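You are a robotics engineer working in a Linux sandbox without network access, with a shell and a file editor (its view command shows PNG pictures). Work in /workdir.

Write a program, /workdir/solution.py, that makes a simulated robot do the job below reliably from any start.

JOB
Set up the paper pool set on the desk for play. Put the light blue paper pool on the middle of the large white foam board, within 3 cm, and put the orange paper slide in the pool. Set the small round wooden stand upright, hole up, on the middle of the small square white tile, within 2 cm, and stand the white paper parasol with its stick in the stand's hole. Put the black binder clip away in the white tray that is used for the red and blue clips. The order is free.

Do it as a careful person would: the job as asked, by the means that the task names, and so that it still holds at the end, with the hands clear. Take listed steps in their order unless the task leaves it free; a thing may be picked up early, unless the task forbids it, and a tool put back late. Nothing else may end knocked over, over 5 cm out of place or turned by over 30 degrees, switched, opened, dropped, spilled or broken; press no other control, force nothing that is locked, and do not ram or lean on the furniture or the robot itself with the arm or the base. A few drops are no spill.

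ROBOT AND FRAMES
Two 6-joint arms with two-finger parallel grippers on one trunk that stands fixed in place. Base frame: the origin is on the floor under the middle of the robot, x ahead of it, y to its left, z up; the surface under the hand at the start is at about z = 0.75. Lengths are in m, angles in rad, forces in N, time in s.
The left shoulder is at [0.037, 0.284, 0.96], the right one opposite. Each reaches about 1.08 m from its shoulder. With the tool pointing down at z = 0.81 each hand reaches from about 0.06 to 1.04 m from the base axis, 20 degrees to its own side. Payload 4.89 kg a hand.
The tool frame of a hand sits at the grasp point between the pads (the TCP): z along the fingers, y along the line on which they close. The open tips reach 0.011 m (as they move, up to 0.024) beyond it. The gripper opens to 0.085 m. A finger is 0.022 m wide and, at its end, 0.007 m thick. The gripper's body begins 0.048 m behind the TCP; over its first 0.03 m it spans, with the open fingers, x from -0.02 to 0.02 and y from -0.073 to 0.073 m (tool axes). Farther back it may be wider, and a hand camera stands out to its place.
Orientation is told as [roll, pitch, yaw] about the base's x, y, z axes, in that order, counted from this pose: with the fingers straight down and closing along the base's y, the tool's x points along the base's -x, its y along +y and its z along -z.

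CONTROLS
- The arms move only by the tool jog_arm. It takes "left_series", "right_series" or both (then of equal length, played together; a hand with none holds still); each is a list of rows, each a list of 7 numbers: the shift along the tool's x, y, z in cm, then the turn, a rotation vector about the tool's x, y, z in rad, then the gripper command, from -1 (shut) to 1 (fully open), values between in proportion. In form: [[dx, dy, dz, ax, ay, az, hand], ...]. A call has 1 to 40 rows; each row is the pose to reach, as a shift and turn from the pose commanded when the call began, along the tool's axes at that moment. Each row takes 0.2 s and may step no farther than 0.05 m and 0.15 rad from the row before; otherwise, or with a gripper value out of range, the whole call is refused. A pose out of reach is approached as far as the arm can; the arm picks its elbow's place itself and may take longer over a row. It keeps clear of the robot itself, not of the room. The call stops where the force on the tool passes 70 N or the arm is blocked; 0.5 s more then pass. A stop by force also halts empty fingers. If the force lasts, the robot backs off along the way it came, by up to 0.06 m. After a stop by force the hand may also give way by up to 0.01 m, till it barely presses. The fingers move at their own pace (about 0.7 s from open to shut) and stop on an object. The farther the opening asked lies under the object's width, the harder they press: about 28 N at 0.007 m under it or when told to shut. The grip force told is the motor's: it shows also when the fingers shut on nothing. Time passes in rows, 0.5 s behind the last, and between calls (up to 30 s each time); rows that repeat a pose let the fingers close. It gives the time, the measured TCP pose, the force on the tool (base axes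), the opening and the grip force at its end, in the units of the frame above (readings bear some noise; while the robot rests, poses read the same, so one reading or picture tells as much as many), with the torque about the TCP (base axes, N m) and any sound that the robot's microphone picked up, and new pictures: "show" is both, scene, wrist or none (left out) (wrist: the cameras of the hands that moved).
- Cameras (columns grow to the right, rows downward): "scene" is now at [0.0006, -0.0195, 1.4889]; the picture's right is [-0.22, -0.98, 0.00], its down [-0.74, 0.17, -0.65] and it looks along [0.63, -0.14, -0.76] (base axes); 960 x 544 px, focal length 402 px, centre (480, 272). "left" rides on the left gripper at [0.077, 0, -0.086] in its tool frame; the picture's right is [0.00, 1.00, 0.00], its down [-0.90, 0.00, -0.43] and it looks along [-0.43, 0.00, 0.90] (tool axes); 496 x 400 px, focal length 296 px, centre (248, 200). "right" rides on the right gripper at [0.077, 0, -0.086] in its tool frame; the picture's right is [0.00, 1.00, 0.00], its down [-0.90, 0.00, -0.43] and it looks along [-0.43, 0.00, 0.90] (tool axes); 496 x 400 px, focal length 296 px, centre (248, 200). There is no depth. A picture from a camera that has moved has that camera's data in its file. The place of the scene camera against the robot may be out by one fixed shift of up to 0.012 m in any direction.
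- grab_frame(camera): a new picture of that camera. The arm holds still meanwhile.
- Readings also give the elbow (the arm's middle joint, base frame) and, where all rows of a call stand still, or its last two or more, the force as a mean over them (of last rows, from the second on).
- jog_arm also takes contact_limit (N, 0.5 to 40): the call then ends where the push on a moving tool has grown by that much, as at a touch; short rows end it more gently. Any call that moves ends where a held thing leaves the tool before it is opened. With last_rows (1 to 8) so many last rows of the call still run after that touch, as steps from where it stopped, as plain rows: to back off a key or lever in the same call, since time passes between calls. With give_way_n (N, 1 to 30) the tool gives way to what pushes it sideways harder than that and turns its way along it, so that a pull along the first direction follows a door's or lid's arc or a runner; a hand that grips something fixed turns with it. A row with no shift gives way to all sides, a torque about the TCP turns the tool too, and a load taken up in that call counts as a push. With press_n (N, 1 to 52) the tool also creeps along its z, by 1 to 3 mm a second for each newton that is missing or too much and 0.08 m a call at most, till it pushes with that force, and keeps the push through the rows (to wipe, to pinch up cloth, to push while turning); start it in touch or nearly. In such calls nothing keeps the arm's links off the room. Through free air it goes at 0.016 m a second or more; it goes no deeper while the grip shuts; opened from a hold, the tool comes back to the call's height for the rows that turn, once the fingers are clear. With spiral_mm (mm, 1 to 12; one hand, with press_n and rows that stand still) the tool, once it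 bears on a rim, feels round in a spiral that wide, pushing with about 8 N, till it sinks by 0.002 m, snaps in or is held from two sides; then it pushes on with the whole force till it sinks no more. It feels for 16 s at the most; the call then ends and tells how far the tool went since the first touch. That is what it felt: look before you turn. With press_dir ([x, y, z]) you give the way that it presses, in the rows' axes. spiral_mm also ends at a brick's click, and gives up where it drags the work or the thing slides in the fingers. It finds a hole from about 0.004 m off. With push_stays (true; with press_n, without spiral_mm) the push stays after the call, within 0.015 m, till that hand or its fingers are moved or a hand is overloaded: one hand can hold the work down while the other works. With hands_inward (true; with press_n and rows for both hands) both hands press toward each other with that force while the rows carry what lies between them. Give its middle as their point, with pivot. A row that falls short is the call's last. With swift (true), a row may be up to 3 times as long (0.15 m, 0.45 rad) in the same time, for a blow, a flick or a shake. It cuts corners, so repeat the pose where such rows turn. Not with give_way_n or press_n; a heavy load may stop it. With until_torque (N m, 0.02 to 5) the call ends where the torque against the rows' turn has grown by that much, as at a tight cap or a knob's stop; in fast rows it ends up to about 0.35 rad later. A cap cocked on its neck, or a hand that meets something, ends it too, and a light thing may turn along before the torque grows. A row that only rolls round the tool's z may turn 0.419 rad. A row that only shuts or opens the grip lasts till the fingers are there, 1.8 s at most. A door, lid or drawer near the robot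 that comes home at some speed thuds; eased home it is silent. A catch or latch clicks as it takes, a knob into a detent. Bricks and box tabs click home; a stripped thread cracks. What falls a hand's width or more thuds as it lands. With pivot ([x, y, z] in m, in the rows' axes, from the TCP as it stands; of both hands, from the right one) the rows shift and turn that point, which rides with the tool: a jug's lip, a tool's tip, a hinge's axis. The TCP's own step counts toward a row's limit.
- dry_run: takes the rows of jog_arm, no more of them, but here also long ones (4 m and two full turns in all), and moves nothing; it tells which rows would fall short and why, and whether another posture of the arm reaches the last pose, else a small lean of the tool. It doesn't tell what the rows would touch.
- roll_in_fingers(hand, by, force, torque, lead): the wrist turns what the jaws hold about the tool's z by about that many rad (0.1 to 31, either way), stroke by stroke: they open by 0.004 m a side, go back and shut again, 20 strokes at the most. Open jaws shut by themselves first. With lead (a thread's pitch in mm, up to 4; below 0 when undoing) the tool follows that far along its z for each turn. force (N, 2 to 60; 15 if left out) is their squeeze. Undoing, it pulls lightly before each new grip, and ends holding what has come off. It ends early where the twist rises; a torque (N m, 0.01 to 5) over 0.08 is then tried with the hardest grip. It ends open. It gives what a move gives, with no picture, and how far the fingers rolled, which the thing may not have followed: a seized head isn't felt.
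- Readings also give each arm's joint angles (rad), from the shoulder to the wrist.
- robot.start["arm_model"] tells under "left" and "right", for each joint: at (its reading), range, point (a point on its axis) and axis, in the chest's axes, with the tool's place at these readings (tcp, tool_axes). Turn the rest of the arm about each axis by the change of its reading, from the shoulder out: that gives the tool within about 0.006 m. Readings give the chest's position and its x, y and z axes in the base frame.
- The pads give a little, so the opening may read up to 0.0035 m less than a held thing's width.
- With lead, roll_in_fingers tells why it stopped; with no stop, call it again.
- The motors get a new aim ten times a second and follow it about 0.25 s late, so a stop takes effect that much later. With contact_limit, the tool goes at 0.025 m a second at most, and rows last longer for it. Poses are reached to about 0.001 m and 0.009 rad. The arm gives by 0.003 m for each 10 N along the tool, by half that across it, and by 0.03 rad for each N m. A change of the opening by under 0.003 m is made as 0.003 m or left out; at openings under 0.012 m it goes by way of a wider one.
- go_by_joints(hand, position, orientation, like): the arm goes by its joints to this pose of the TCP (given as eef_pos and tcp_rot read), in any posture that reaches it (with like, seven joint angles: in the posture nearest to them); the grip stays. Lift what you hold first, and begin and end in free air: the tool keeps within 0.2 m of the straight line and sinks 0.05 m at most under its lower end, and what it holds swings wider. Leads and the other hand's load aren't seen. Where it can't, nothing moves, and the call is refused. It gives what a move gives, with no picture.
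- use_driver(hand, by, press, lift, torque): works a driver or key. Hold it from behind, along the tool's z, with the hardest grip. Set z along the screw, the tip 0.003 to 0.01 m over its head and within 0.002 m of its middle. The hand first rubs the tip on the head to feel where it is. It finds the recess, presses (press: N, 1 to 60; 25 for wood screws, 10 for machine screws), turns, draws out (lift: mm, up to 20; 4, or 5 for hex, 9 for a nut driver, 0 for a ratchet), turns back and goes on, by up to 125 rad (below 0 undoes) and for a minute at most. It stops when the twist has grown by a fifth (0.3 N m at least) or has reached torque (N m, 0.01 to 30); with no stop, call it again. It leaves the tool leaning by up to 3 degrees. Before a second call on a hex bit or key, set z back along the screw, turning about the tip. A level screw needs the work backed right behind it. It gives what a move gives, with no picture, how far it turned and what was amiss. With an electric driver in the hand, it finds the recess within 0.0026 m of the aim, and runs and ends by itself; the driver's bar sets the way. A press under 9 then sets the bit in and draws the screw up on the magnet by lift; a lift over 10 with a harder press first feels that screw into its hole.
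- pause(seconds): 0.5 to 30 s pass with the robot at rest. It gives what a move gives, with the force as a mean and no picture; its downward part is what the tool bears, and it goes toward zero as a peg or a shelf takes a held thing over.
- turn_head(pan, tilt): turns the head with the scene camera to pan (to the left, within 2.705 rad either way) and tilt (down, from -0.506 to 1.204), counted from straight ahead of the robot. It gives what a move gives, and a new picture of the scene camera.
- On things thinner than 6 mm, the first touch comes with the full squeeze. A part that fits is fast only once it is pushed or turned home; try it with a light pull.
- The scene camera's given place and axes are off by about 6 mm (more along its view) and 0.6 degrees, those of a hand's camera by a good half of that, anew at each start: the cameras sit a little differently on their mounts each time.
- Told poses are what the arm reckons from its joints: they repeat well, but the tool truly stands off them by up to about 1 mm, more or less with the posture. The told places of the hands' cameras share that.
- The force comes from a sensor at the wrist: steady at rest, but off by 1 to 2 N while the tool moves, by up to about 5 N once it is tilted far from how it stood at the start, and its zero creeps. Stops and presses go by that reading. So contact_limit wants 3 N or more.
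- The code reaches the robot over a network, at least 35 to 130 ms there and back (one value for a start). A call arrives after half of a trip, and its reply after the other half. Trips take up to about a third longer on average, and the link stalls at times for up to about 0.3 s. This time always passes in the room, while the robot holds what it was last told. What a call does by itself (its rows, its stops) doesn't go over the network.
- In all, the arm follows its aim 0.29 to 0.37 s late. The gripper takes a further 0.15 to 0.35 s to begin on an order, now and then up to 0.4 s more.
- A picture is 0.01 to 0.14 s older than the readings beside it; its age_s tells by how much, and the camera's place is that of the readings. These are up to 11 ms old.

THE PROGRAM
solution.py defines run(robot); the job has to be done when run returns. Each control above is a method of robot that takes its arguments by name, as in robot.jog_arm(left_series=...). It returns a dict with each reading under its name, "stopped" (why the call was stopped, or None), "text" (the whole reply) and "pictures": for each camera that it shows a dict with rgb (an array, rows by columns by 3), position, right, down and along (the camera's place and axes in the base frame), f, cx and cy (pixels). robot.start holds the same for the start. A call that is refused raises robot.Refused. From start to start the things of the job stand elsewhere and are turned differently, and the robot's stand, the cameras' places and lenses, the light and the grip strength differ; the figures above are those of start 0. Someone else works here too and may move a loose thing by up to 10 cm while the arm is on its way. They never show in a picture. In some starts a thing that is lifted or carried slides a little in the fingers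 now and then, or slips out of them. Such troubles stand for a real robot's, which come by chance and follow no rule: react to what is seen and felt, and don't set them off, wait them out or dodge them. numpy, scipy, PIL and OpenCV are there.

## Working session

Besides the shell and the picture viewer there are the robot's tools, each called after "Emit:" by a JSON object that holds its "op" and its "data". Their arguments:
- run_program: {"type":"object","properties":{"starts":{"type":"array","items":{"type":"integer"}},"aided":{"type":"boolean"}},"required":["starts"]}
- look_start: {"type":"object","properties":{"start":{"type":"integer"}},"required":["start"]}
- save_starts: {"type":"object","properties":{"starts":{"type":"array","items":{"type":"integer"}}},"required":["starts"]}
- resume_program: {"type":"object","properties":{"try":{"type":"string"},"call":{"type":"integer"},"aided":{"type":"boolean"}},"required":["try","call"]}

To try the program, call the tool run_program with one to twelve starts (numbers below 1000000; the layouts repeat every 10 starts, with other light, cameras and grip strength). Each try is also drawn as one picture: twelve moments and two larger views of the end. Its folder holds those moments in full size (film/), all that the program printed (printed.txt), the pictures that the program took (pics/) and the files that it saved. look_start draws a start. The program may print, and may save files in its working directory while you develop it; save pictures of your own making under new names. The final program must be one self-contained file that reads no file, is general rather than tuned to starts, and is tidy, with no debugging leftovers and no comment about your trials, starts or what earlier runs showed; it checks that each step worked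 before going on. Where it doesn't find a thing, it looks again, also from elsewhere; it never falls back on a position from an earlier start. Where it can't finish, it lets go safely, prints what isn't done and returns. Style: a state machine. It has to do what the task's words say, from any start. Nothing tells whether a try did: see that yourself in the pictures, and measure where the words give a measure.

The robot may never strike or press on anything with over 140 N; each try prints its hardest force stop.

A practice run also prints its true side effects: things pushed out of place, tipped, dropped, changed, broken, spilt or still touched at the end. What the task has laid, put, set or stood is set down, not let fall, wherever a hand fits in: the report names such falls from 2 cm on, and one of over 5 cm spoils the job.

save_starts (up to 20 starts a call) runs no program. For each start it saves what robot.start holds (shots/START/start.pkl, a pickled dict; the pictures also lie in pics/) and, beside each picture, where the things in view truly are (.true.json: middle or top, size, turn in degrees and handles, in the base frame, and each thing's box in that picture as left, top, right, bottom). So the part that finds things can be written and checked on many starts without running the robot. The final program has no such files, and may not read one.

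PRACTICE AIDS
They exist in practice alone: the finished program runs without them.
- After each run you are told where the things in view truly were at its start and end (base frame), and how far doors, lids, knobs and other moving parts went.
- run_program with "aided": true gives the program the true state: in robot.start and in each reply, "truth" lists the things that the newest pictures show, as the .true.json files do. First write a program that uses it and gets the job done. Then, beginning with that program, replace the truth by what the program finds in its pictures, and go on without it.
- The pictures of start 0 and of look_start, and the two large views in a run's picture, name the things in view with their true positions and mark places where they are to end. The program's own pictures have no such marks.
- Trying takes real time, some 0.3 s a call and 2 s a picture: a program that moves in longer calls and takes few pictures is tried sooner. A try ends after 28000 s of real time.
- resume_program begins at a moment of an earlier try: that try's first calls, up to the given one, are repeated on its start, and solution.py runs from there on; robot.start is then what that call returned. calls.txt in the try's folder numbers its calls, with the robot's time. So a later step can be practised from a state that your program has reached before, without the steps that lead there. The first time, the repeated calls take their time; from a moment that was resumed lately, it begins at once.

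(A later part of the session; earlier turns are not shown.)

Emit:
{"op": "run_program", "data": {"starts": [3000,3001,3002,3003,3004,3005,3006,3007,3008,3009], "aided": false}}

```text
start 3000: the program ran to its end; ended at 408 s after 185 calls; force stops 0; side effects: none; picture: runs/012_start3000/film.png
truly, at the start (base frame, m): binder clip middle [0.661, 0.042, 0.758], turned 125.0 degrees; clip tray middle [0.477, -0.334, 0.761], turned -154.0 degrees; paper pool middle [0.817, 0.244, 0.767], turned 122.0 degrees; foam base board top [0.53, 0.15, 0.755], turned -90.0 degrees; paper slide middle [0.756, 0.063, 0.761], its own corners [[0.7, 0.108, 0.758], [0.685, 0.073, 0.758], [0.794, 0.032, 0.75], [0.805, 0.057, 0.75]], 75% lying open; wooden parasol stand middle [0.711, -0.094, 0.763], turned 110.0 degrees; drip tile middle [0.759, -0.267, 0.753], turned -70.0 degrees; paper parasol middle [0.862, -0.126, 0.774], turned -75.0 degrees; parasol stand hole top [0.711, -0.094, 0.754], turned 110.0 degrees; red binder clip upper wire middle [0.521, -0.314, 0.77], turned to -0.0 degrees (shut 0.0, open 160.0); red binder clip jaw middle [0.528, -0.308, 0.762], turned to -0.0 degrees (shut 0.0, open 38.0); binder clip middle [0.526, -0.309, 0.762], turned -140.0 degrees; red binder clip lower wire middle [0.517, -0.317, 0.755], turned to -0.0 degrees (shut 0.0, open 160.0); blue binder clip upper wire middle [0.449, -0.347, 0.77], turned to -0.0 degrees (shut 0.0, open 160.0); blue binder clip jaw middle [0.457, -0.346, 0.762], turned to -0.0 degrees (shut 0.0, open 38.0); binder clip middle [0.455, -0.346, 0.762], turned -175.0 degrees
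truly, at the end (base frame, m): binder clip middle [0.489, -0.326, 0.762], turned -127.0 degrees; clip tray middle [0.477, -0.334, 0.761], turned -154.0 degrees; paper pool middle [0.535, 0.154, 0.772], turned 90.0 degrees; foam base board top [0.53, 0.15, 0.755], turned -90.0 degrees; paper slide middle [0.551, 0.147, 0.767], its own corners [[0.573, 0.216, 0.764], [0.534, 0.217, 0.764], [0.536, 0.101, 0.756], [0.564, 0.1, 0.756]], 74% lying open; wooden parasol stand middle [0.758, -0.267, 0.769], turned 111.0 degrees; drip tile middle [0.759, -0.267, 0.753], turned -70.0 degrees; paper parasol middle [0.756, -0.259, 0.816], turned -36.0 degrees; parasol stand hole top [0.758, -0.267, 0.76], turned 111.0 degrees; blue binder clip jaw middle [0.457, -0.346, 0.762], turned to -0.0 degrees (shut 0.0, open 38.0); binder clip middle [0.455, -0.346, 0.762], turned -175.0 degrees; black binder clip jaw middle [0.49, -0.324, 0.762], turned to -0.0 degrees (shut 0.0, open 38.0); craft paper sheet middle [0.765, 0.655, 0.75], its own corners [[0.658, 0.725, 0.751], [0.663, 0.577, 0.75], [0.873, 0.585, 0.75], [0.867, 0.732, 0.75]], 100% lying open; binder clip middle [0.526, -0.309, 0.762], turned -140.0 degrees; red binder clip jaw middle [0.528, -0.308, 0.762], turned to -0.0 degrees (shut 0.0, open 38.0); paper swim ring middle [0.68, -0.385, 0.75], its own corners [[0.669, -0.374, 0.75], [0.669, -0.396, 0.75], [0.691, -0.396, 0.75], [0.691, -0.375, 0.75]], 100% lying open
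truly, parts that move: red binder clip upper wire turns from 0 (shut) to 160 (open) degrees: -0 at the start, -0 to -0 on the way, -0 at the end; red binder clip jaw turns from 0 (shut) to 38 (open) degrees: -0 at the start, -0 to -0 on the way, -0 at the end; red binder clip lower wire turns from 0 (shut) to 160 (open) degrees: -0 at the start, -0 to -0 on the way, -0 at the end; blue binder clip upper wire turns from 0 (shut) to 160 (open) degrees: -0 at the start, -0 to -0 on the way, -0 at the end; blue binder clip jaw turns from 0 (shut) to 38 (open) degrees: -0 at the start, -0 to -0 on the way, -0 at the end; hot glue rod slides from 0 (shut) to 45 (open) mm: 0 at the start, 0 to 0 on the way, 0 at the end; black binder clip jaw turns from 0 (shut) to 38 (open) degrees: -0 at the start, -0 to -0 on the way, -0 at the end; black binder clip upper wire turns from 0 (shut) to 160 (open) degrees: -0 at the start, -0 to -0 on the way, -0 at the end
PICK: the pool is no longer where it was seen
SET_DOWN: the black clip met something above its place
done: put the pool on the middle of the board
done: put the slide in the pool
done: put the black clip in the tray
done: set the stand upright on the middle of the tile
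done: stand the parasol in the stand's hole

start 3001: the program ran to its end; ended at 315 s after 148 calls; force stops 0; side effects: none; picture: runs/012_start3001/film.png
truly, at the start (base frame, m): binder clip middle [0.751, 0.109, 0.758], turned -130.0 degrees; clip tray middle [0.417, -0.365, 0.761], turned 91.0 degrees; paper pool middle [0.911, 0.144, 0.767], turned -6.0 degrees; foam base board top [0.53, 0.05, 0.755], turned -90.0 degrees; paper slide middle [0.756, -0.037, 0.761], its own corners [[0.7, 0.008, 0.758], [0.685, -0.027, 0.758], [0.794, -0.068, 0.75], [0.805, -0.043, 0.75]], 75% lying open; wooden parasol stand middle [0.73, -0.306, 0.763], turned -106.0 degrees; drip tile middle [0.666, -0.174, 0.753], turned 39.0 degrees; paper parasol middle [0.862, -0.226, 0.774], turned -75.0 degrees; parasol stand hole top [0.73, -0.306, 0.754], turned -106.0 degrees; foam base board middle [0.53, 0.05, 0.752], turned -90.0 degrees; blue binder clip upper wire middle [0.417, -0.334, 0.77], turned to -0.0 degrees (shut 0.0, open 160.0); red binder clip upper wire middle [0.417, -0.414, 0.77], turned to -0.0 degrees (shut 0.0, open 160.0); blue binder clip jaw middle [0.414, -0.342, 0.762], turned to -0.0 degrees (shut 0.0, open 38.0); black binder clip upper wire middle [0.747, 0.104, 0.766], turned to -0.0 degrees (shut 0.0, open 160.0); binder clip middle [0.415, -0.34, 0.762], turned 70.0 degrees; red binder clip jaw middle [0.42, -0.422, 0.762], turned to -0.0 degrees (shut 0.0, open 38.0)
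truly, at the end (base frame, m): clip tray middle [0.417, -0.365, 0.761], turned 91.0 degrees; paper pool middle [0.528, 0.049, 0.772], turned -90.0 degrees; foam base board top [0.53, 0.05, 0.755], turned -90.0 degrees; paper slide middle [0.513, 0.046, 0.767], its own corners [[0.531, 0.115, 0.764], [0.492, 0.114, 0.764], [0.5, -0.001, 0.756], [0.528, -0.001, 0.756]], 69% lying open; wooden parasol stand middle [0.661, -0.177, 0.769], turned -106.0 degrees; drip tile middle [0.666, -0.174, 0.753], turned 39.0 degrees; paper parasol middle [0.658, -0.183, 0.817], turned -35.0 degrees; parasol stand hole top [0.661, -0.177, 0.76], turned -106.0 degrees; red binder clip jaw middle [0.42, -0.422, 0.762], turned to -0.0 degrees (shut 0.0, open 38.0); red binder clip upper wire middle [0.417, -0.414, 0.77], turned to -0.0 degrees (shut 0.0, open 160.0); binder clip middle [0.419, -0.42, 0.762], turned 105.0 degrees; red binder clip lower wire middle [0.416, -0.408, 0.755], turned to -0.0 degrees (shut 0.0, open 160.0); black binder clip upper wire middle [0.409, -0.375, 0.77], turned to -0.0 degrees (shut 0.0, open 160.0); black binder clip jaw middle [0.413, -0.368, 0.762], turned to -0.0 degrees (shut 0.0, open 38.0); paper swim ring middle [0.68, -0.485, 0.75], its own corners [[0.669, -0.474, 0.75], [0.669, -0.496, 0.75], [0.691, -0.496, 0.75], [0.691, -0.474, 0.75]], 100% lying open; blue binder clip jaw middle [0.414, -0.342, 0.762], turned to -0.0 degrees (shut 0.0, open 38.0)
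truly, parts that move: blue binder clip upper wire turns from 0 (shut) to 160 (open) degrees: -0 at the start, -0 to -0 on the way, -0 at the end; red binder clip upper wire turns from 0 (shut) to 160 (open) degrees: -0 at the start, -0 to -0 on the way, -0 at the end; blue binder clip jaw turns from 0 (shut) to 38 (open) degrees: -0 at the start, -0 to -0 on the way, -0 at the end; black binder clip upper wire turns from 0 (shut) to 160 (open) degrees: -0 at the start, -0 to -0 on the way, -0 at the end; red binder clip jaw turns from 0 (shut) to 38 (open) degrees: -0 at the start, -0 to -0 on the way, -0 at the end; blue binder clip lower wire turns from 0 (shut) to 160 (open) degrees: -0 at the start, -0 to -0 on the way, -0 at the end; red binder clip lower wire turns from 0 (shut) to 160 (open) degrees: -0 at the start, -0 to -0 on the way, -0 at the end; black binder clip jaw turns from 0 (shut) to 38 (open) degrees: -0 at the start, -0 to -0 on the way, -0 at the end
done: put the pool on the middle of the board
done: put the slide in the pool
done: put the black clip in the tray
done: set the stand upright on the middle of the tile
done: stand the parasol in the stand's hole

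start 3002: the program ran to its end; ended at 340 s after 150 calls; force stops 0; side effects: none; picture: runs/012_start3002/film.png
truly, at the start (base frame, m): binder clip middle [0.681, 0.189, 0.758], turned -104.0 degrees; clip tray middle [0.539, -0.328, 0.761], turned -3.0 degrees; paper pool middle [0.91, 0.256, 0.767], turned 33.0 degrees; foam base board top [0.53, 0.15, 0.755], turned -90.0 degrees; paper slide middle [0.756, 0.063, 0.761], its own corners [[0.7, 0.108, 0.758], [0.685, 0.073, 0.758], [0.794, 0.032, 0.75], [0.805, 0.057, 0.75]], 75% lying open; wooden parasol stand middle [0.733, -0.017, 0.763], turned -70.0 degrees; drip tile middle [0.438, -0.103, 0.753], turned -35.0 degrees; paper parasol middle [0.862, -0.126, 0.774], turned -75.0 degrees; parasol stand hole top [0.733, -0.017, 0.754], turned -70.0 degrees; blue binder clip upper wire middle [0.57, -0.331, 0.77], turned to -0.0 degrees (shut 0.0, open 160.0); blue binder clip jaw middle [0.562, -0.327, 0.762], turned to -0.0 degrees (shut 0.0, open 38.0); binder clip middle [0.564, -0.328, 0.762], turned -24.0 degrees; blue binder clip lower wire middle [0.575, -0.333, 0.755], turned to -0.0 degrees (shut 0.0, open 160.0); red binder clip upper wire middle [0.49, -0.325, 0.77], turned to -0.0 degrees (shut 0.0, open 160.0); paper swim ring middle [0.685, -0.315, 0.75], its own corners [[0.674, -0.304, 0.75], [0.674, -0.326, 0.75], [0.696, -0.326, 0.75], [0.696, -0.304, 0.75]], 100% lying open; red binder clip jaw middle [0.482, -0.326, 0.762], turned to -0.0 degrees (shut 0.0, open 38.0)
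truly, at the end (base frame, m): binder clip middle [0.522, -0.326, 0.762], turned -17.0 degrees; clip tray middle [0.539, -0.328, 0.761], turned -3.0 degrees; paper pool middle [0.534, 0.155, 0.772], turned 90.0 degrees; foam base board top [0.53, 0.15, 0.755], turned -90.0 degrees; paper slide middle [0.517, 0.149, 0.767], its own corners [[0.534, 0.218, 0.764], [0.496, 0.217, 0.764], [0.504, 0.101, 0.756], [0.532, 0.102, 0.756]], 75% lying open; wooden parasol stand middle [0.438, -0.1, 0.769], turned -70.0 degrees; drip tile middle [0.438, -0.103, 0.753], turned -35.0 degrees; paper parasol middle [0.444, -0.1, 0.817], turned -18.0 degrees; parasol stand hole top [0.438, -0.1, 0.76], turned -70.0 degrees; red binder clip upper wire middle [0.49, -0.325, 0.77], turned to -0.0 degrees (shut 0.0, open 160.0); red binder clip jaw middle [0.482, -0.326, 0.762], turned to -0.0 degrees (shut 0.0, open 38.0); black binder clip upper wire middle [0.528, -0.328, 0.77], turned to -0.0 degrees (shut 0.0, open 160.0); binder clip middle [0.484, -0.326, 0.762], turned 11.0 degrees; black binder clip jaw middle [0.52, -0.326, 0.762], turned to -0.0 degrees (shut 0.0, open 38.0); red binder clip lower wire middle [0.496, -0.324, 0.755], turned to -0.0 degrees (shut 0.0, open 160.0); craft paper sheet middle [0.765, 0.655, 0.75], its own corners [[0.658, 0.725, 0.751], [0.663, 0.577, 0.75], [0.873, 0.585, 0.75], [0.867, 0.732, 0.75]], 100% lying open
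truly, parts that move: blue binder clip upper wire turns from 0 (shut) to 160 (open) degrees: -0 at the start, -0 to -0 on the way, -0 at the end; blue binder clip jaw turns from 0 (shut) to 38 (open) degrees: -0 at the start, -0 to -0 on the way, -0 at the end; blue binder clip lower wire turns from 0 (shut) to 160 (open) degrees: -0 at the start, -0 to -0 on the way, -0 at the end; red binder clip upper wire turns from 0 (shut) to 160 (open) degrees: -0 at the start, -0 to -0 on the way, -0 at the end; red binder clip jaw turns from 0 (shut) to 38 (open) degrees: -0 at the start, -0 to -0 on the way, -0 at the end; red binder clip lower wire turns from 0 (shut) to 160 (open) degrees: -0 at the start, -0 to -0 on the way, -0 at the end; hot glue rod slides from 0 (shut) to 45 (open) mm: 0 at the start, 0 to 0 on the way, 0 at the end; black binder clip upper wire turns from 0 (shut) to 160 (open) degrees: -0 at the start, -0 to -0 on the way, -0 at the end
done: put the pool on the middle of the board
done: put the slide in the pool
done: put the black clip in the tray
done: set the stand upright on the middle of the tile
done: stand the parasol in the stand's hole

start 3003: the program ran to its end; ended at 307 s after 151 calls; force stops 0; side effects: none; picture: runs/012_start3003/film.png
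truly, at the start (base frame, m): binder clip middle [0.672, 0.12, 0.758], turned -12.0 degrees; clip tray middle [0.492, -0.45, 0.761], turned 82.0 degrees; paper pool middle [0.92, 0.213, 0.767], turned 168.0 degrees; foam base board top [0.53, 0.1, 0.755], turned -90.0 degrees; paper slide middle [0.756, 0.013, 0.761], its own corners [[0.7, 0.058, 0.758], [0.685, 0.023, 0.758], [0.794, -0.018, 0.75], [0.805, 0.007, 0.75]], 75% lying open; wooden parasol stand middle [0.722, -0.273, 0.763], turned 113.0 degrees; drip tile middle [0.676, -0.1, 0.753], turned 104.0 degrees; paper parasol middle [0.862, -0.176, 0.774], turned -75.0 degrees; parasol stand hole top [0.722, -0.273, 0.754], turned 113.0 degrees; black binder clip upper wire middle [0.678, 0.119, 0.766], turned to -0.0 degrees (shut 0.0, open 160.0); black binder clip jaw middle [0.67, 0.12, 0.758], turned to -0.0 degrees (shut 0.0, open 38.0); blue binder clip upper wire middle [0.497, -0.419, 0.77], turned to -0.0 degrees (shut 0.0, open 160.0); black binder clip lower wire middle [0.684, 0.117, 0.751], turned to -0.0 degrees (shut 0.0, open 160.0); craft paper sheet middle [0.762, 0.435, 0.75], its own corners [[0.661, 0.514, 0.75], [0.653, 0.367, 0.75], [0.863, 0.356, 0.75], [0.871, 0.503, 0.75]], 100% lying open; blue binder clip jaw middle [0.493, -0.427, 0.762], turned to -0.0 degrees (shut 0.0, open 38.0); blue binder clip lower wire middle [0.5, -0.415, 0.755], turned to -0.0 degrees (shut 0.0, open 160.0)
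truly, at the end (base frame, m): binder clip middle [0.491, -0.463, 0.762], turned 82.0 degrees; clip tray middle [0.492, -0.45, 0.761], turned 82.0 degrees; paper pool middle [0.535, 0.102, 0.772], turned 90.0 degrees; foam base board top [0.53, 0.1, 0.755], turned -90.0 degrees; paper slide middle [0.517, 0.096, 0.767], its own corners [[0.534, 0.165, 0.764], [0.496, 0.164, 0.764], [0.504, 0.049, 0.756], [0.532, 0.049, 0.756]], 73% lying open; wooden parasol stand middle [0.675, -0.101, 0.769], turned 112.0 degrees; drip tile middle [0.676, -0.1, 0.753], turned 104.0 degrees; paper parasol middle [0.676, -0.108, 0.817], turned -27.0 degrees; parasol stand hole top [0.675, -0.101, 0.76], turned 112.0 degrees; red binder clip upper wire middle [0.484, -0.498, 0.77], turned to -0.0 degrees (shut 0.0, open 160.0); red binder clip jaw middle [0.485, -0.507, 0.762], turned to -0.0 degrees (shut 0.0, open 38.0); binder clip middle [0.485, -0.504, 0.762], turned 96.0 degrees; red binder clip lower wire middle [0.484, -0.493, 0.755], turned to -0.0 degrees (shut 0.0, open 160.0); black binder clip upper wire middle [0.492, -0.457, 0.77], turned to -0.0 degrees (shut 0.0, open 160.0); black binder clip jaw middle [0.49, -0.465, 0.762], turned to -0.0 degrees (shut 0.0, open 38.0); black binder clip lower wire middle [0.492, -0.452, 0.755], turned to -0.0 degrees (shut 0.0, open 160.0)
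truly, parts that move: black binder clip upper wire turns from 0 (shut) to 160 (open) degrees: -0 at the start, -0 to -0 on the way, -0 at the end; black binder clip jaw turns from 0 (shut) to 38 (open) degrees: -0 at the start, -0 to -0 on the way, -0 at the end; blue binder clip upper wire turns from 0 (shut) to 160 (open) degrees: -0 at the start, -0 to -0 on the way, -0 at the end; black binder clip lower wire turns from 0 (shut) to 160 (open) degrees: -0 at the start, -0 to 0.1 on the way, -0 at the end; blue binder clip jaw turns from 0 (shut) to 38 (open) degrees: -0 at the start, -0 to -0 on the way, -0 at the end; blue binder clip lower wire turns from 0 (shut) to 160 (open) degrees: -0 at the start, -0 to -0 on the way, -0 at the end; red binder clip upper wire turns from 0 (shut) to 160 (open) degrees: -0 at the start, -0 to -0 on the way, -0 at the end; red binder clip lower wire turns from 0 (shut) to 160 (open) degrees: -0 at the start, -0 to -0 on the way, -0 at the end
done: put the pool on the middle of the board
done: put the slide in the pool
done: put the black clip in the tray
done: set the stand upright on the middle of the tile
done: stand the parasol in the stand's hole

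start 3004: the program ran to its end; ended at 362 s after 170 calls; force stops 0; side effects: none; picture: runs/012_start3004/film.png
truly, at the start (base frame, m): binder clip middle [0.879, 0.051, 0.758], turned -147.0 degrees; clip tray middle [0.538, -0.283, 0.761], turned -22.0 degrees; paper pool middle [0.802, 0.209, 0.767], turned -23.0 degrees; foam base board top [0.58, 0.1, 0.755], turned -90.0 degrees; paper slide middle [0.806, 0.013, 0.761], its own corners [[0.75, 0.058, 0.758], [0.735, 0.023, 0.758], [0.844, -0.018, 0.75], [0.855, 0.007, 0.75]], 75% lying open; wooden parasol stand middle [0.734, -0.057, 0.763], turned 96.0 degrees; drip tile middle [0.495, -0.089, 0.753], turned -86.0 degrees; paper parasol middle [0.912, -0.176, 0.774], turned -75.0 degrees; parasol stand hole top [0.734, -0.057, 0.754], turned 96.0 degrees; paper swim ring middle [0.735, -0.365, 0.75], its own corners [[0.724, -0.354, 0.75], [0.724, -0.376, 0.75], [0.746, -0.376, 0.75], [0.746, -0.354, 0.75]], 100% lying open; blue binder clip upper wire middle [0.567, -0.295, 0.77], turned to -0.0 degrees (shut 0.0, open 160.0); blue binder clip jaw middle [0.56, -0.29, 0.762], turned to -0.0 degrees (shut 0.0, open 38.0); blue binder clip lower wire middle [0.571, -0.299, 0.755], turned to -0.0 degrees (shut 0.0, open 160.0); paper swim ring middle [0.73, -0.435, 0.75], its own corners [[0.719, -0.424, 0.75], [0.719, -0.446, 0.75], [0.741, -0.446, 0.75], [0.741, -0.425, 0.75]], 100% lying open; binder clip middle [0.562, -0.291, 0.762], turned -43.0 degrees; foam base board middle [0.58, 0.1, 0.752], turned -90.0 degrees
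truly, at the end (base frame, m): binder clip middle [0.523, -0.275, 0.762], turned -7.0 degrees; clip tray middle [0.538, -0.283, 0.761], turned -22.0 degrees; paper pool middle [0.581, 0.099, 0.772], turned -91.0 degrees; foam base board top [0.58, 0.1, 0.755], turned -90.0 degrees; paper slide middle [0.599, 0.094, 0.767], its own corners [[0.62, 0.162, 0.764], [0.582, 0.163, 0.764], [0.584, 0.047, 0.756], [0.612, 0.047, 0.756]], 71% lying open; wooden parasol stand middle [0.495, -0.087, 0.769], turned 96.0 degrees; drip tile middle [0.495, -0.089, 0.753], turned -86.0 degrees; paper parasol middle [0.49, -0.081, 0.816], turned -25.0 degrees; parasol stand hole top [0.495, -0.087, 0.76], turned 96.0 degrees; paper swim ring middle [0.73, -0.435, 0.75], its own corners [[0.719, -0.424, 0.75], [0.719, -0.446, 0.75], [0.741, -0.446, 0.75], [0.741, -0.425, 0.75]], 100% lying open; blue binder clip upper wire middle [0.567, -0.295, 0.77], turned to -0.0 degrees (shut 0.0, open 160.0); blue binder clip jaw middle [0.56, -0.29, 0.762], turned to -0.0 degrees (shut 0.0, open 38.0); binder clip middle [0.562, -0.291, 0.762], turned -43.0 degrees; black binder clip upper wire middle [0.53, -0.275, 0.77], turned to -0.0 degrees (shut 0.0, open 160.0); black binder clip jaw middle [0.521, -0.274, 0.762], turned to -0.0 degrees (shut 0.0, open 38.0); red binder clip upper wire middle [0.493, -0.265, 0.77], turned to -0.0 degrees (shut 0.0, open 160.0)
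truly, parts that move: blue binder clip upper wire turns from 0 (shut) to 160 (open) degrees: -0 at the start, -0 to -0 on the way, -0 at the end; blue binder clip jaw turns from 0 (shut) to 38 (open) degrees: -0 at the start, -0 to -0 on the way, -0 at the end; blue binder clip lower wire turns from 0 (shut) to 160 (open) degrees: -0 at the start, -0 to -0 on the way, -0 at the end; red binder clip jaw turns from 0 (shut) to 38 (open) degrees: -0 at the start, -0 to -0 on the way, -0 at the end; red binder clip upper wire turns from 0 (shut) to 160 (open) degrees: -0 at the start, -0 to -0 on the way, -0 at the end; red binder clip lower wire turns from 0 (shut) to 160 (open) degrees: -0 at the start, -0 to -0 on the way, -0 at the end; black binder clip upper wire turns from 0 (shut) to 160 (open) degrees: -0 at the start, -0 to -0 on the way, -0 at the end; black binder clip lower wire turns from 0 (shut) to 160 (open) degrees: -0 at the start, -0 to 0.1 on the way, -0 at the end
done: put the pool on the middle of the board
done: put the slide in the pool
done: put the black clip in the tray
done: set the stand upright on the middle of the tile
done: stand the parasol in the stand's hole

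start 3005: the program ran to its end; ended at 307 s after 153 calls; force stops 0; side effects: none; picture: runs/012_start3005/film.png
truly, at the start (base frame, m): binder clip middle [0.739, -0.117, 0.758], turned 40.0 degrees; clip tray middle [0.563, -0.227, 0.761], turned 88.0 degrees; paper pool middle [0.896, 0.136, 0.767], turned 82.0 degrees; foam base board top [0.58, 0.05, 0.755], turned -90.0 degrees; paper slide middle [0.806, -0.037, 0.761], its own corners [[0.75, 0.008, 0.758], [0.735, -0.027, 0.758], [0.844, -0.068, 0.75], [0.855, -0.043, 0.75]], 75% lying open; wooden parasol stand middle [0.79, -0.343, 0.763], turned -127.0 degrees; drip tile middle [0.773, -0.195, 0.753], turned 99.0 degrees; paper parasol middle [0.912, -0.226, 0.774], turned -75.0 degrees; parasol stand hole top [0.79, -0.343, 0.754], turned -127.0 degrees; red binder clip upper wire middle [0.56, -0.276, 0.77], turned to -0.0 degrees (shut 0.0, open 160.0); red binder clip jaw middle [0.562, -0.284, 0.762], turned to -0.0 degrees (shut 0.0, open 38.0); binder clip middle [0.562, -0.282, 0.762], turned 102.0 degrees; red binder clip lower wire middle [0.559, -0.27, 0.755], turned to -0.0 degrees (shut 0.0, open 160.0); blue binder clip upper wire middle [0.565, -0.196, 0.77], turned to -0.0 degrees (shut 0.0, open 160.0); blue binder clip jaw middle [0.562, -0.204, 0.762], turned to -0.0 degrees (shut 0.0, open 38.0); binder clip middle [0.562, -0.202, 0.762], turned 67.0 degrees
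truly, at the end (base frame, m): binder clip middle [0.562, -0.241, 0.762], turned 88.0 degrees; clip tray middle [0.563, -0.227, 0.761], turned 88.0 degrees; paper pool middle [0.582, 0.052, 0.772], turned 90.0 degrees; foam base board top [0.58, 0.05, 0.755], turned -90.0 degrees; paper slide middle [0.564, 0.044, 0.767], its own corners [[0.581, 0.114, 0.764], [0.543, 0.113, 0.764], [0.551, -0.003, 0.756], [0.579, -0.002, 0.756]], 71% lying open; wooden parasol stand middle [0.767, -0.197, 0.769], turned -128.0 degrees; drip tile middle [0.773, -0.195, 0.753], turned 99.0 degrees; paper parasol middle [0.763, -0.19, 0.816], turned -28.0 degrees; parasol stand hole top [0.767, -0.197, 0.76], turned -128.0 degrees; paper swim ring middle [0.73, -0.485, 0.75], its own corners [[0.719, -0.474, 0.75], [0.719, -0.496, 0.75], [0.741, -0.496, 0.75], [0.741, -0.474, 0.75]], 100% lying open; paper swim ring middle [0.735, -0.415, 0.75], its own corners [[0.724, -0.404, 0.75], [0.724, -0.426, 0.75], [0.746, -0.426, 0.75], [0.746, -0.404, 0.75]], 100% lying open; red binder clip jaw middle [0.562, -0.284, 0.762], turned to -0.0 degrees (shut 0.0, open 38.0); red binder clip upper wire middle [0.561, -0.276, 0.77], turned to -0.0 degrees (shut 0.0, open 160.0); binder clip middle [0.562, -0.282, 0.762], turned 102.0 degrees; craft paper sheet middle [0.815, 0.555, 0.75], its own corners [[0.708, 0.625, 0.751], [0.713, 0.477, 0.75], [0.923, 0.485, 0.75], [0.917, 0.633, 0.75]], 100% lying open
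truly, parts that move: red binder clip upper wire turns from 0 (shut) to 160 (open) degrees: -0 at the start, -0 to -0 on the way, -0 at the end; red binder clip jaw turns from 0 (shut) to 38 (open) degrees: -0 at the start, -0 to -0 on the way, -0 at the end; red binder clip lower wire turns from 0 (shut) to 160 (open) degrees: -0 at the start, -0 to -0 on the way, -0 at the end; blue binder clip upper wire turns from 0 (shut) to 160 (open) degrees: -0 at the start, -0 to -0 on the way, -0 at the end; blue binder clip jaw turns from 0 (shut) to 38 (open) degrees: -0 at the start, -0 to -0 on the way, -0 at the end; black binder clip upper wire turns from 0 (shut) to 160 (open) degrees: -0 at the start, -0 to -0 on the way, -0 at the end; black binder clip jaw turns from 0 (shut) to 38 (open) degrees: -0 at the start, -0 to -0 on the way, -0 at the end; black binder clip lower wire turns from 0 (shut) to 160 (open) degrees: -0 at the start, -0 to -0 on the way, -0 at the end
PICK: the pool is no longer where it was seen
done: put the pool on the middle of the board
done: put the slide in the pool
done: put the black clip in the tray
done: set the stand upright on the middle of the tile
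done: stand the parasol in the stand's hole

start 3006: the program ran to its end; ended at 405 s after 187 calls; force stops 0; side effects: none; picture: runs/012_start3006/film.png
truly, at the start (base frame, m): binder clip middle [0.739, -0.17, 0.758], turned -176.0 degrees; clip tray middle [0.497, -0.348, 0.761], turned 174.0 degrees; paper pool middle [0.914, 0.212, 0.767], turned -43.0 degrees; foam base board top [0.53, 0.1, 0.755], turned -90.0 degrees; paper slide middle [0.756, 0.013, 0.761], its own corners [[0.7, 0.058, 0.758], [0.685, 0.023, 0.758], [0.794, -0.018, 0.75], [0.805, 0.007, 0.75]], 75% lying open; wooden parasol stand middle [0.74, -0.068, 0.763], turned 160.0 degrees; drip tile middle [0.671, -0.282, 0.753], turned 105.0 degrees; paper parasol middle [0.862, -0.176, 0.774], turned -75.0 degrees; parasol stand hole top [0.74, -0.068, 0.754], turned 160.0 degrees; red binder clip upper wire middle [0.545, -0.354, 0.77], turned to -0.0 degrees (shut 0.0, open 160.0); red binder clip jaw middle [0.554, -0.353, 0.762], turned to -0.0 degrees (shut 0.0, open 38.0); paper swim ring middle [0.685, -0.365, 0.75], its own corners [[0.674, -0.354, 0.75], [0.674, -0.376, 0.75], [0.696, -0.376, 0.75], [0.696, -0.354, 0.75]], 100% lying open; binder clip middle [0.552, -0.353, 0.762], turned -172.0 degrees; paper swim ring middle [0.68, -0.435, 0.75], its own corners [[0.669, -0.424, 0.75], [0.669, -0.446, 0.75], [0.691, -0.446, 0.75], [0.691, -0.425, 0.75]], 100% lying open; red binder clip lower wire middle [0.54, -0.355, 0.755], turned to -0.0 degrees (shut 0.0, open 160.0); craft paper sheet middle [0.762, 0.435, 0.75], its own corners [[0.661, 0.514, 0.75], [0.653, 0.366, 0.75], [0.863, 0.355, 0.75], [0.871, 0.503, 0.75]], 100% lying open
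truly, at the end (base frame, m): binder clip middle [0.512, -0.347, 0.762], turned -158.0 degrees; clip tray middle [0.497, -0.348, 0.761], turned 174.0 degrees; paper pool middle [0.529, 0.098, 0.772], turned -92.0 degrees; foam base board top [0.531, 0.1, 0.755], turned -90.0 degrees; paper slide middle [0.512, 0.095, 0.767], its own corners [[0.532, 0.164, 0.764], [0.494, 0.164, 0.764], [0.497, 0.048, 0.756], [0.525, 0.048, 0.756]], 70% lying open; wooden parasol stand middle [0.669, -0.282, 0.769], turned 161.0 degrees; drip tile middle [0.671, -0.282, 0.753], turned 105.0 degrees; paper parasol middle [0.668, -0.278, 0.817], turned -46.0 degrees; parasol stand hole top [0.669, -0.282, 0.76], turned 161.0 degrees; black binder clip upper wire middle [0.506, -0.35, 0.771], turned to -0.0 degrees (shut 0.0, open 160.0); blue binder clip upper wire middle [0.466, -0.344, 0.77], turned to -0.0 degrees (shut 0.0, open 160.0); blue binder clip jaw middle [0.474, -0.348, 0.762], turned to -0.0 degrees (shut 0.0, open 38.0); red binder clip upper wire middle [0.545, -0.354, 0.77], turned to -0.0 degrees (shut 0.0, open 160.0); binder clip middle [0.472, -0.347, 0.762], turned 153.0 degrees; black binder clip lower wire middle [0.501, -0.352, 0.755], turned to 0.0 degrees (shut 0.0, open 160.0); black binder clip jaw middle [0.514, -0.347, 0.762], turned to -0.0 degrees (shut 0.0, open 38.0)
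truly, parts that move: red binder clip upper wire turns from 0 (shut) to 160 (open) degrees: -0 at the start, -0 to -0 on the way, -0 at the end; red binder clip jaw turns from 0 (shut) to 38 (open) degrees: -0 at the start, -0 to -0 on the way, -0 at the end; red binder clip lower wire turns from 0 (shut) to 160 (open) degrees: -0 at the start, -0 to -0 on the way, -0 at the end; blue binder clip jaw turns from 0 (shut) to 38 (open) degrees: -0 at the start, -0 to -0 on the way, -0 at the end; blue binder clip upper wire turns from 0 (shut) to 160 (open) degrees: -0 at the start, -0 to -0 on the way, -0 at the end; blue binder clip lower wire turns from 0 (shut) to 160 (open) degrees: -0 at the start, -0 to -0 on the way, -0 at the end; black binder clip jaw turns from 0 (shut) to 38 (open) degrees: -0 at the start, -0 to -0 on the way, -0 at the end; black binder clip upper wire turns from 0 (shut) to 160 (open) degrees: -0 at the start, -0 to -0 on the way, -0 at the end
INSERT: the parasol sits too far askew in the fingers
done: put the pool on the middle of the board
done: put the slide in the pool
done: put the black clip in the tray
done: set the stand upright on the middle of the tile
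done: stand the parasol in the stand's hole

start 3007: the program ran to its end; ended at 328 s after 154 calls; force stops 0; side effects: none; picture: runs/012_start3007/film.png
truly, at the start (base frame, m): binder clip middle [0.781, -0.252, 0.758], turned -170.0 degrees; clip tray middle [0.558, -0.388, 0.761], turned 51.0 degrees; paper pool middle [0.846, 0.147, 0.767], turned -125.0 degrees; foam base board top [0.58, 0.05, 0.755], turned -90.0 degrees; paper slide middle [0.806, -0.037, 0.761], its own corners [[0.75, 0.008, 0.758], [0.735, -0.027, 0.758], [0.844, -0.068, 0.75], [0.855, -0.043, 0.75]], 75% lying open; wooden parasol stand middle [0.754, -0.333, 0.763], turned -161.0 degrees; drip tile middle [0.751, -0.121, 0.753], turned 166.0 degrees; paper parasol middle [0.912, -0.226, 0.774], turned -75.0 degrees; parasol stand hole top [0.754, -0.333, 0.754], turned -161.0 degrees; blue binder clip upper wire middle [0.578, -0.364, 0.77], turned to -0.0 degrees (shut 0.0, open 160.0); red binder clip upper wire middle [0.527, -0.425, 0.77], turned to -0.0 degrees (shut 0.0, open 160.0); blue binder clip jaw middle [0.571, -0.369, 0.762], turned to -0.0 degrees (shut 0.0, open 38.0); red binder clip jaw middle [0.523, -0.433, 0.762], turned to -0.0 degrees (shut 0.0, open 38.0); binder clip middle [0.573, -0.368, 0.762], turned 30.0 degrees; binder clip middle [0.524, -0.431, 0.762], turned 65.0 degrees; red binder clip lower wire middle [0.529, -0.42, 0.755], turned to -0.0 degrees (shut 0.0, open 160.0)
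truly, at the end (base frame, m): binder clip middle [0.544, -0.4, 0.762], turned 51.0 degrees; clip tray middle [0.558, -0.388, 0.761], turned 51.0 degrees; paper pool middle [0.58, 0.049, 0.772], turned -91.0 degrees; foam base board top [0.581, 0.05, 0.755], turned -90.0 degrees; paper slide middle [0.564, 0.047, 0.767], its own corners [[0.584, 0.116, 0.764], [0.546, 0.117, 0.764], [0.549, 0.0, 0.756], [0.577, 0.0, 0.756]], 72% lying open; wooden parasol stand middle [0.751, -0.123, 0.769], turned -161.0 degrees; drip tile middle [0.751, -0.121, 0.753], turned 166.0 degrees; paper parasol middle [0.746, -0.116, 0.816], turned -28.0 degrees; parasol stand hole top [0.751, -0.123, 0.76], turned -161.0 degrees; red binder clip jaw middle [0.523, -0.433, 0.762], turned to -0.0 degrees (shut 0.0, open 38.0); red binder clip upper wire middle [0.527, -0.425, 0.77], turned to -0.0 degrees (shut 0.0, open 160.0); binder clip middle [0.524, -0.431, 0.762], turned 65.0 degrees; black binder clip jaw middle [0.542, -0.402, 0.762], turned to -0.0 degrees (shut 0.0, open 38.0); black binder clip upper wire middle [0.548, -0.395, 0.771], turned to -0.0 degrees (shut 0.0, open 160.0); blue binder clip jaw middle [0.571, -0.369, 0.762], turned to -0.0 degrees (shut 0.0, open 38.0); blue binder clip upper wire middle [0.578, -0.364, 0.77], turned to -0.0 degrees (shut 0.0, open 160.0)
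truly, parts that move: blue binder clip upper wire turns from 0 (shut) to 160 (open) degrees: -0 at the start, -0 to -0 on the way, -0 at the end; red binder clip upper wire turns from 0 (shut) to 160 (open) degrees: -0 at the start, -0 to -0 on the way, -0 at the end; blue binder clip jaw turns from 0 (shut) to 38 (open) degrees: -0 at the start, -0 to -0 on the way, -0 at the end; red binder clip jaw turns from 0 (shut) to 38 (open) degrees: -0 at the start, -0 to -0 on the way, -0 at the end; red binder clip lower wire turns from 0 (shut) to 160 (open) degrees: -0 at the start, -0 to -0 on the way, -0 at the end; blue binder clip lower wire turns from 0 (shut) to 160 (open) degrees: -0 at the start, -0 to -0 on the way, -0 at the end; black binder clip jaw turns from 0 (shut) to 38 (open) degrees: -0 at the start, -0 to -0 on the way, -0 at the end; black binder clip upper wire turns from 0 (shut) to 160 (open) degrees: -0 at the start, -0 to -0 on the way, -0 at the end
done: put the pool on the middle of the board
done: put the slide in the pool
done: put the black clip in the tray
done: set the stand upright on the middle of the tile
done: stand the parasol in the stand's hole

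start 3008: the program ran to its end; ended at 322 s after 148 calls; force stops 0; side effects: none; picture: runs/012_start3008/film.png
truly, at the start (base frame, m): binder clip middle [0.746, -0.21, 0.758], turned -15.0 degrees; clip tray middle [0.464, -0.14, 0.761], turned -76.0 degrees; paper pool middle [0.812, 0.278, 0.767], turned 92.0 degrees; foam base board top [0.53, 0.15, 0.755], turned -90.0 degrees; paper slide middle [0.756, 0.063, 0.761], its own corners [[0.7, 0.108, 0.758], [0.685, 0.073, 0.758], [0.794, 0.032, 0.75], [0.805, 0.057, 0.75]], 75% lying open; wooden parasol stand middle [0.651, -0.16, 0.763], turned 92.0 degrees; drip tile middle [0.594, -0.254, 0.753], turned -172.0 degrees; paper parasol middle [0.862, -0.126, 0.774], turned -75.0 degrees; parasol stand hole top [0.651, -0.16, 0.754], turned 92.0 degrees; paper swim ring middle [0.68, -0.385, 0.75], its own corners [[0.669, -0.374, 0.75], [0.669, -0.396, 0.75], [0.691, -0.396, 0.75], [0.691, -0.375, 0.75]], 100% lying open; paper swim ring middle [0.685, -0.315, 0.75], its own corners [[0.674, -0.304, 0.75], [0.674, -0.326, 0.75], [0.696, -0.326, 0.75], [0.696, -0.304, 0.75]], 100% lying open; foam base board middle [0.53, 0.15, 0.752], turned -90.0 degrees; black binder clip upper wire middle [0.752, -0.212, 0.766], turned to -0.0 degrees (shut 0.0, open 160.0); black binder clip jaw middle [0.744, -0.21, 0.758], turned to -0.0 degrees (shut 0.0, open 38.0); hot glue rod middle [0.897, -0.502, 0.868], slid to 0.0 (shut 0.0, open 0.045); blue binder clip jaw middle [0.472, -0.162, 0.762], turned to -0.0 degrees (shut 0.0, open 38.0)
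truly, at the end (base frame, m): clip tray middle [0.464, -0.14, 0.761], turned -76.0 degrees; paper pool middle [0.534, 0.152, 0.772], turned 90.0 degrees; foam base board top [0.53, 0.15, 0.755], turned -90.0 degrees; paper slide middle [0.55, 0.145, 0.767], its own corners [[0.571, 0.213, 0.764], [0.533, 0.214, 0.764], [0.535, 0.098, 0.756], [0.563, 0.097, 0.756]], 72% lying open; wooden parasol stand middle [0.593, -0.253, 0.769], turned 93.0 degrees; drip tile middle [0.594, -0.254, 0.753], turned -172.0 degrees; paper parasol middle [0.591, -0.258, 0.817], turned -47.0 degrees; parasol stand hole top [0.593, -0.253, 0.76], turned 93.0 degrees; craft paper sheet middle [0.765, 0.655, 0.75], its own corners [[0.658, 0.725, 0.751], [0.663, 0.577, 0.75], [0.873, 0.585, 0.75], [0.867, 0.732, 0.75]], 100% lying open; paper swim ring middle [0.68, -0.385, 0.75], its own corners [[0.669, -0.374, 0.75], [0.669, -0.396, 0.75], [0.691, -0.396, 0.75], [0.691, -0.375, 0.75]], 100% lying open; craft paper sheet middle [0.762, 0.485, 0.75], its own corners [[0.661, 0.564, 0.75], [0.653, 0.416, 0.75], [0.863, 0.405, 0.75], [0.871, 0.553, 0.75]], 100% lying open
truly, parts that move: black binder clip upper wire turns from 0 (shut) to 160 (open) degrees: -0 at the start, -0 to -0 on the way, -0 at the end; black binder clip jaw turns from 0 (shut) to 38 (open) degrees: -0 at the start, -0 to -0 on the way, -0 at the end; hot glue rod slides from 0 (shut) to 45 (open) mm: 0 at the start, 0 to 0 on the way, 0 at the end; blue binder clip jaw turns from 0 (shut) to 38 (open) degrees: -0 at the start, -0 to -0 on the way, -0 at the end; red binder clip jaw turns from 0 (shut) to 38 (open) degrees: -0 at the start, -0 to -0 on the way, -0 at the end; blue binder clip upper wire turns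 from 0 (shut) to 160 (open) degrees: -0 at the start, -0 to -0 on the way, -0 at the end; blue binder clip lower wire turns from 0 (shut) to 160 (open) degrees: -0 at the start, -0 to -0 on the way, -0 at the end; red binder clip upper wire turns from 0 (shut) to 160 (open) degrees: -0 at the start, -0 to -0 on the way, -0 at the end
done: put the pool on the middle of the board
done: put the slide in the pool
done: put the black clip in the tray
done: set the stand upright on the middle of the tile
done: stand the parasol in the stand's hole

start 3009: the program ran to its end; ended at 285 s after 142 calls; force stops 0; side effects: none; picture: runs/012_start3009/film.png
truly, at the start (base frame, m): binder clip middle [0.705, -0.159, 0.758], turned -16.0 degrees; clip tray middle [0.561, -0.379, 0.761], turned -92.0 degrees; paper pool middle [0.834, 0.179, 0.767], turned 141.0 degrees; foam base board top [0.58, 0.05, 0.755], turned -90.0 degrees; paper slide middle [0.806, -0.037, 0.761], its own corners [[0.75, 0.008, 0.758], [0.735, -0.027, 0.758], [0.844, -0.068, 0.75], [0.855, -0.043, 0.75]], 75% lying open; wooden parasol stand middle [0.755, -0.307, 0.763], turned 37.0 degrees; drip tile middle [0.65, -0.231, 0.753], turned -14.0 degrees; paper parasol middle [0.912, -0.226, 0.774], turned -75.0 degrees; parasol stand hole top [0.755, -0.307, 0.754], turned 37.0 degrees; foam base board middle [0.58, 0.05, 0.752], turned -90.0 degrees; red binder clip upper wire middle [0.563, -0.331, 0.77], turned to -0.0 degrees (shut 0.0, open 160.0); paper swim ring middle [0.735, -0.415, 0.75], its own corners [[0.724, -0.404, 0.75], [0.724, -0.426, 0.75], [0.746, -0.426, 0.75], [0.746, -0.404, 0.75]], 100% lying open; blue binder clip upper wire middle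 [0.559, -0.41, 0.77], turned to -0.0 degrees (shut 0.0, open 160.0); red binder clip jaw middle [0.561, -0.322, 0.762], turned to -0.0 degrees (shut 0.0, open 38.0); binder clip middle [0.562, -0.324, 0.762], turned -78.0 degrees; blue binder clip jaw middle [0.562, -0.402, 0.762], turned to -0.0 degrees (shut 0.0, open 38.0)
truly, at the end (base frame, m): binder clip middle [0.563, -0.367, 0.762], turned -92.0 degrees; clip tray middle [0.561, -0.379, 0.761], turned -92.0 degrees; paper pool middle [0.585, 0.051, 0.772], turned 90.0 degrees; foam base board top [0.58, 0.05, 0.755], turned -90.0 degrees; paper slide middle [0.567, 0.044, 0.767], its own corners [[0.585, 0.113, 0.764], [0.546, 0.112, 0.764], [0.553, -0.004, 0.756], [0.581, -0.003, 0.756]], 76% lying open; wooden parasol stand middle [0.648, -0.231, 0.769], turned 36.0 degrees; drip tile middle [0.65, -0.231, 0.753], turned -14.0 degrees; paper parasol middle [0.654, -0.232, 0.817], turned -38.0 degrees; parasol stand hole top [0.648, -0.231, 0.76], turned 36.0 degrees; blue binder clip upper wire middle [0.559, -0.412, 0.77], turned to -0.0 degrees (shut 0.0, open 160.0); blue binder clip lower wire middle [0.557, -0.417, 0.755], turned to -0.0 degrees (shut 0.0, open 160.0); binder clip middle [0.561, -0.406, 0.762], turned -111.0 degrees; blue binder clip jaw middle [0.562, -0.404, 0.762], turned to -0.0 degrees (shut 0.0, open 38.0); black binder clip upper wire middle [0.562, -0.373, 0.77], turned to -0.0 degrees (shut 0.0, open 160.0); black binder clip jaw middle [0.563, -0.365, 0.762], turned to -0.0 degrees (shut 0.0, open 38.0); red binder clip upper wire middle [0.563, -0.331, 0.77], turned to -0.0 degrees (shut 0.0, open 160.0)
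truly, parts that move: red binder clip upper wire turns from 0 (shut) to 160 (open) degrees: -0 at the start, -0 to -0 on the way, -0 at the end; blue binder clip upper wire turns from 0 (shut) to 160 (open) degrees: -0 at the start, -0 to -0 on the way, -0 at the end; red binder clip jaw turns from 0 (shut) to 38 (open) degrees: -0 at the start, -0 to -0 on the way, -0 at the end; blue binder clip jaw turns from 0 (shut) to 38 (open) degrees: -0 at the start, -0 to -0 on the way, -0 at the end; red binder clip lower wire turns from 0 (shut) to 160 (open) degrees: -0 at the start, -0 to -0 on the way, -0 at the end; black binder clip upper wire turns from 0 (shut) to 160 (open) degrees: -0 at the start, -0 to -0 on the way, -0 at the end; black binder clip jaw turns from 0 (shut) to 38 (open) degrees: -0 at the start, -0 to -0 on the way, -0 at the end; black binder clip lower wire turns from 0 (shut) to 160 (open) degrees: -0 at the start, -0 to -0 on the way, -0 at the end
done: put the pool on the middle of the board
done: put the slide in the pool
done: put the black clip in the tray
done: set the stand upright on the middle of the tile
done: stand the parasol in the stand's hole
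```

View /workdir/runs/012_start3000/film.png

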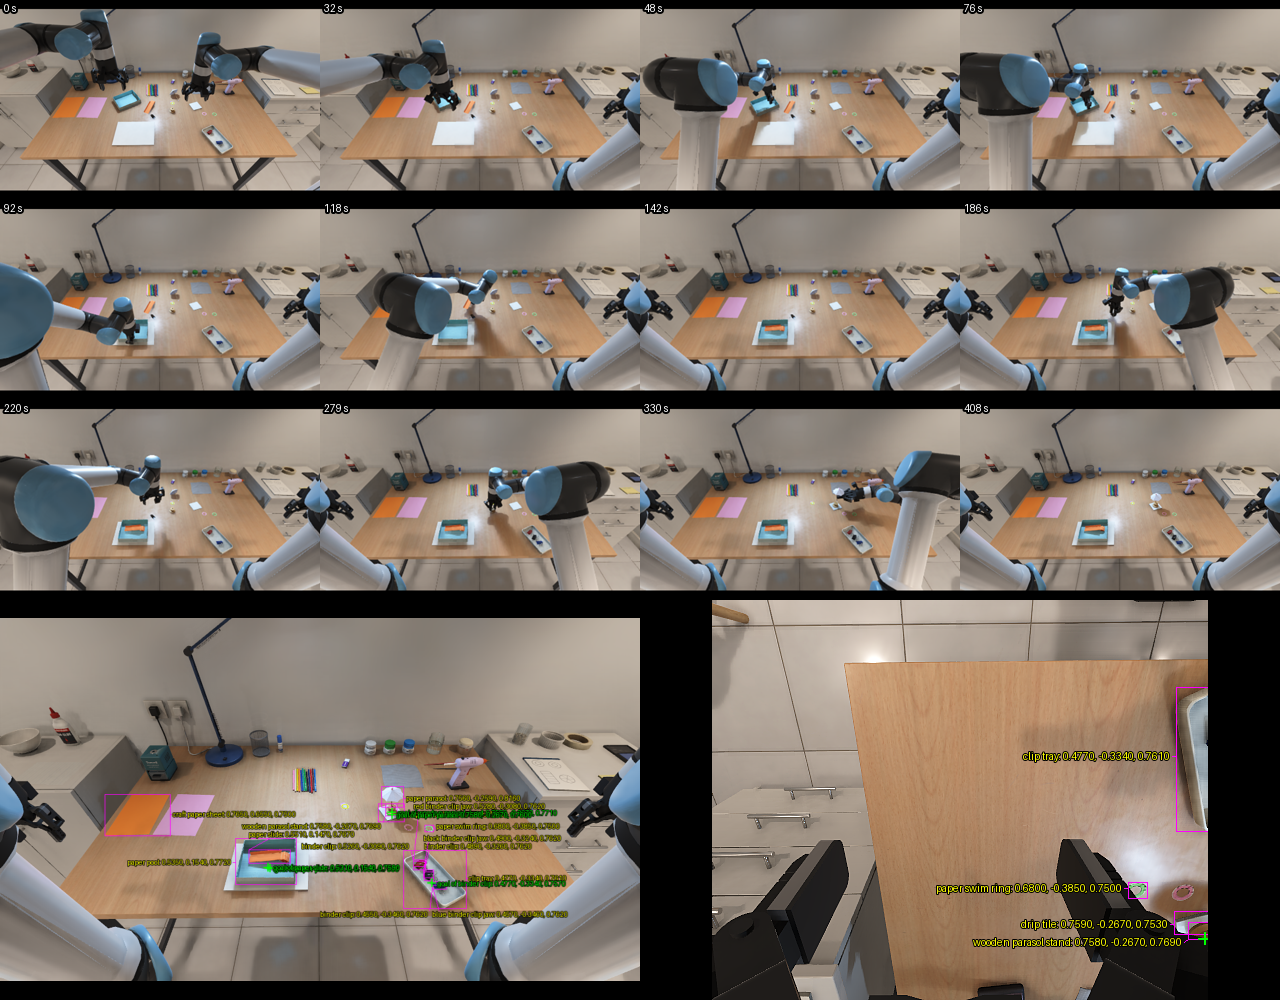

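View /workdir/runs/012_start3006/film.png

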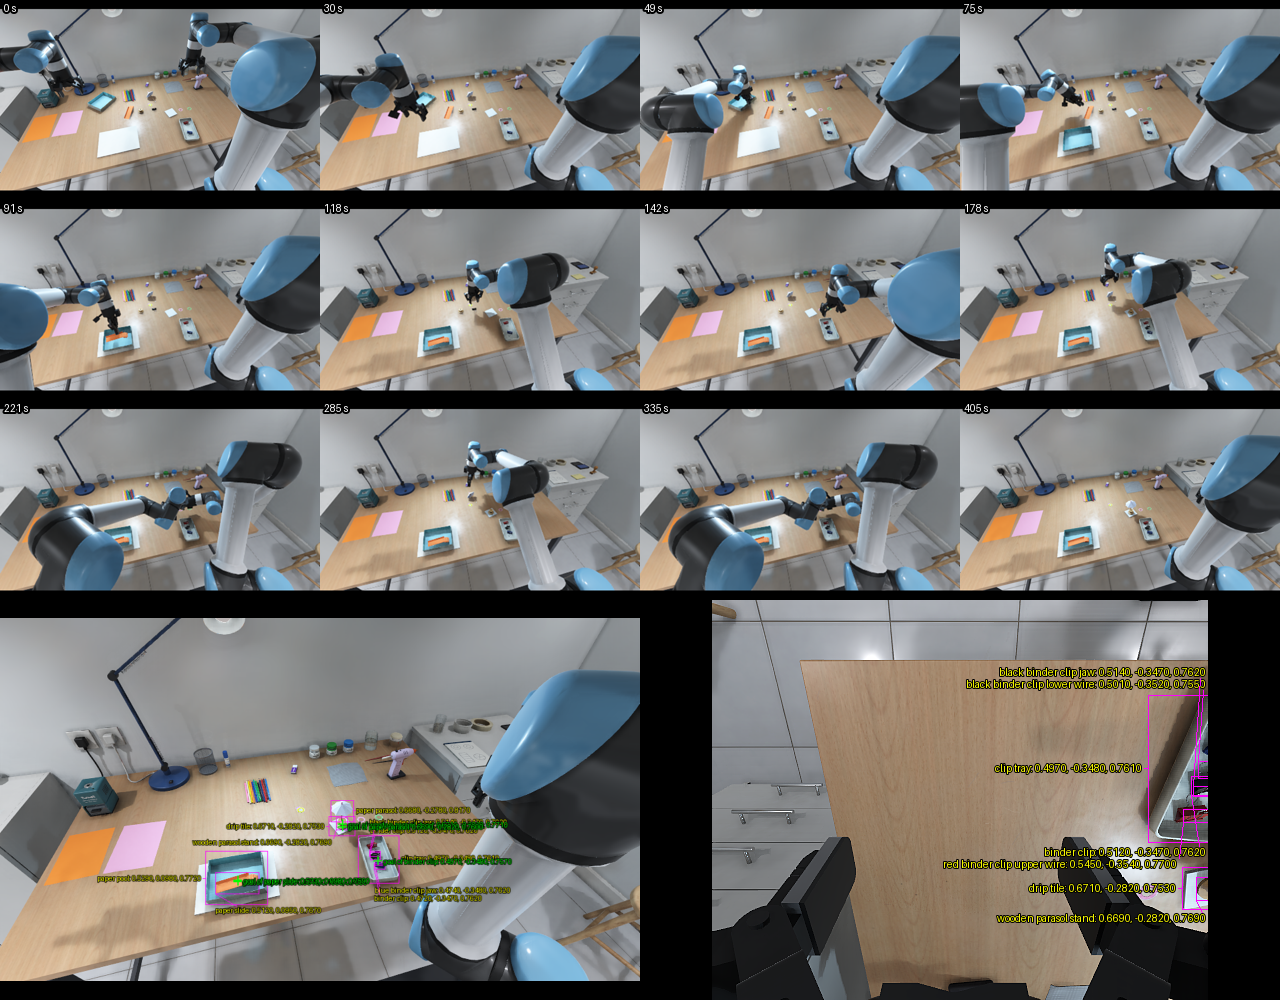

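```bash
cd /workdir && ls runs/012_start3000 runs/012_start3000/film && ls runs/012_start3000/pics | tail -8 && cat runs/012_start3000/calls.txt | head -5
```

```text
runs/012_start3000:
calls.txt
film
film.png
pics
printed.txt
solution.py

runs/012_start3000/film:
00_0s.png
01_32s.png
02_48s.png
03_76s.png
04_92s.png
05_118s.png
06_142s.png
07_186s.png
08_220s.png
09_279s.png
10_330s.png
11_408s.png
216_right.json
216_right.png
219_right.json
219_right.png
220_right.json
220_right.png
222_right.json
222_right.png
1 5.2 s jog_arm
2 7.5 s jog_arm
3 7.7 s grab_frame
4 14.4 s jog_arm
5 14.5 s grab_frame
```

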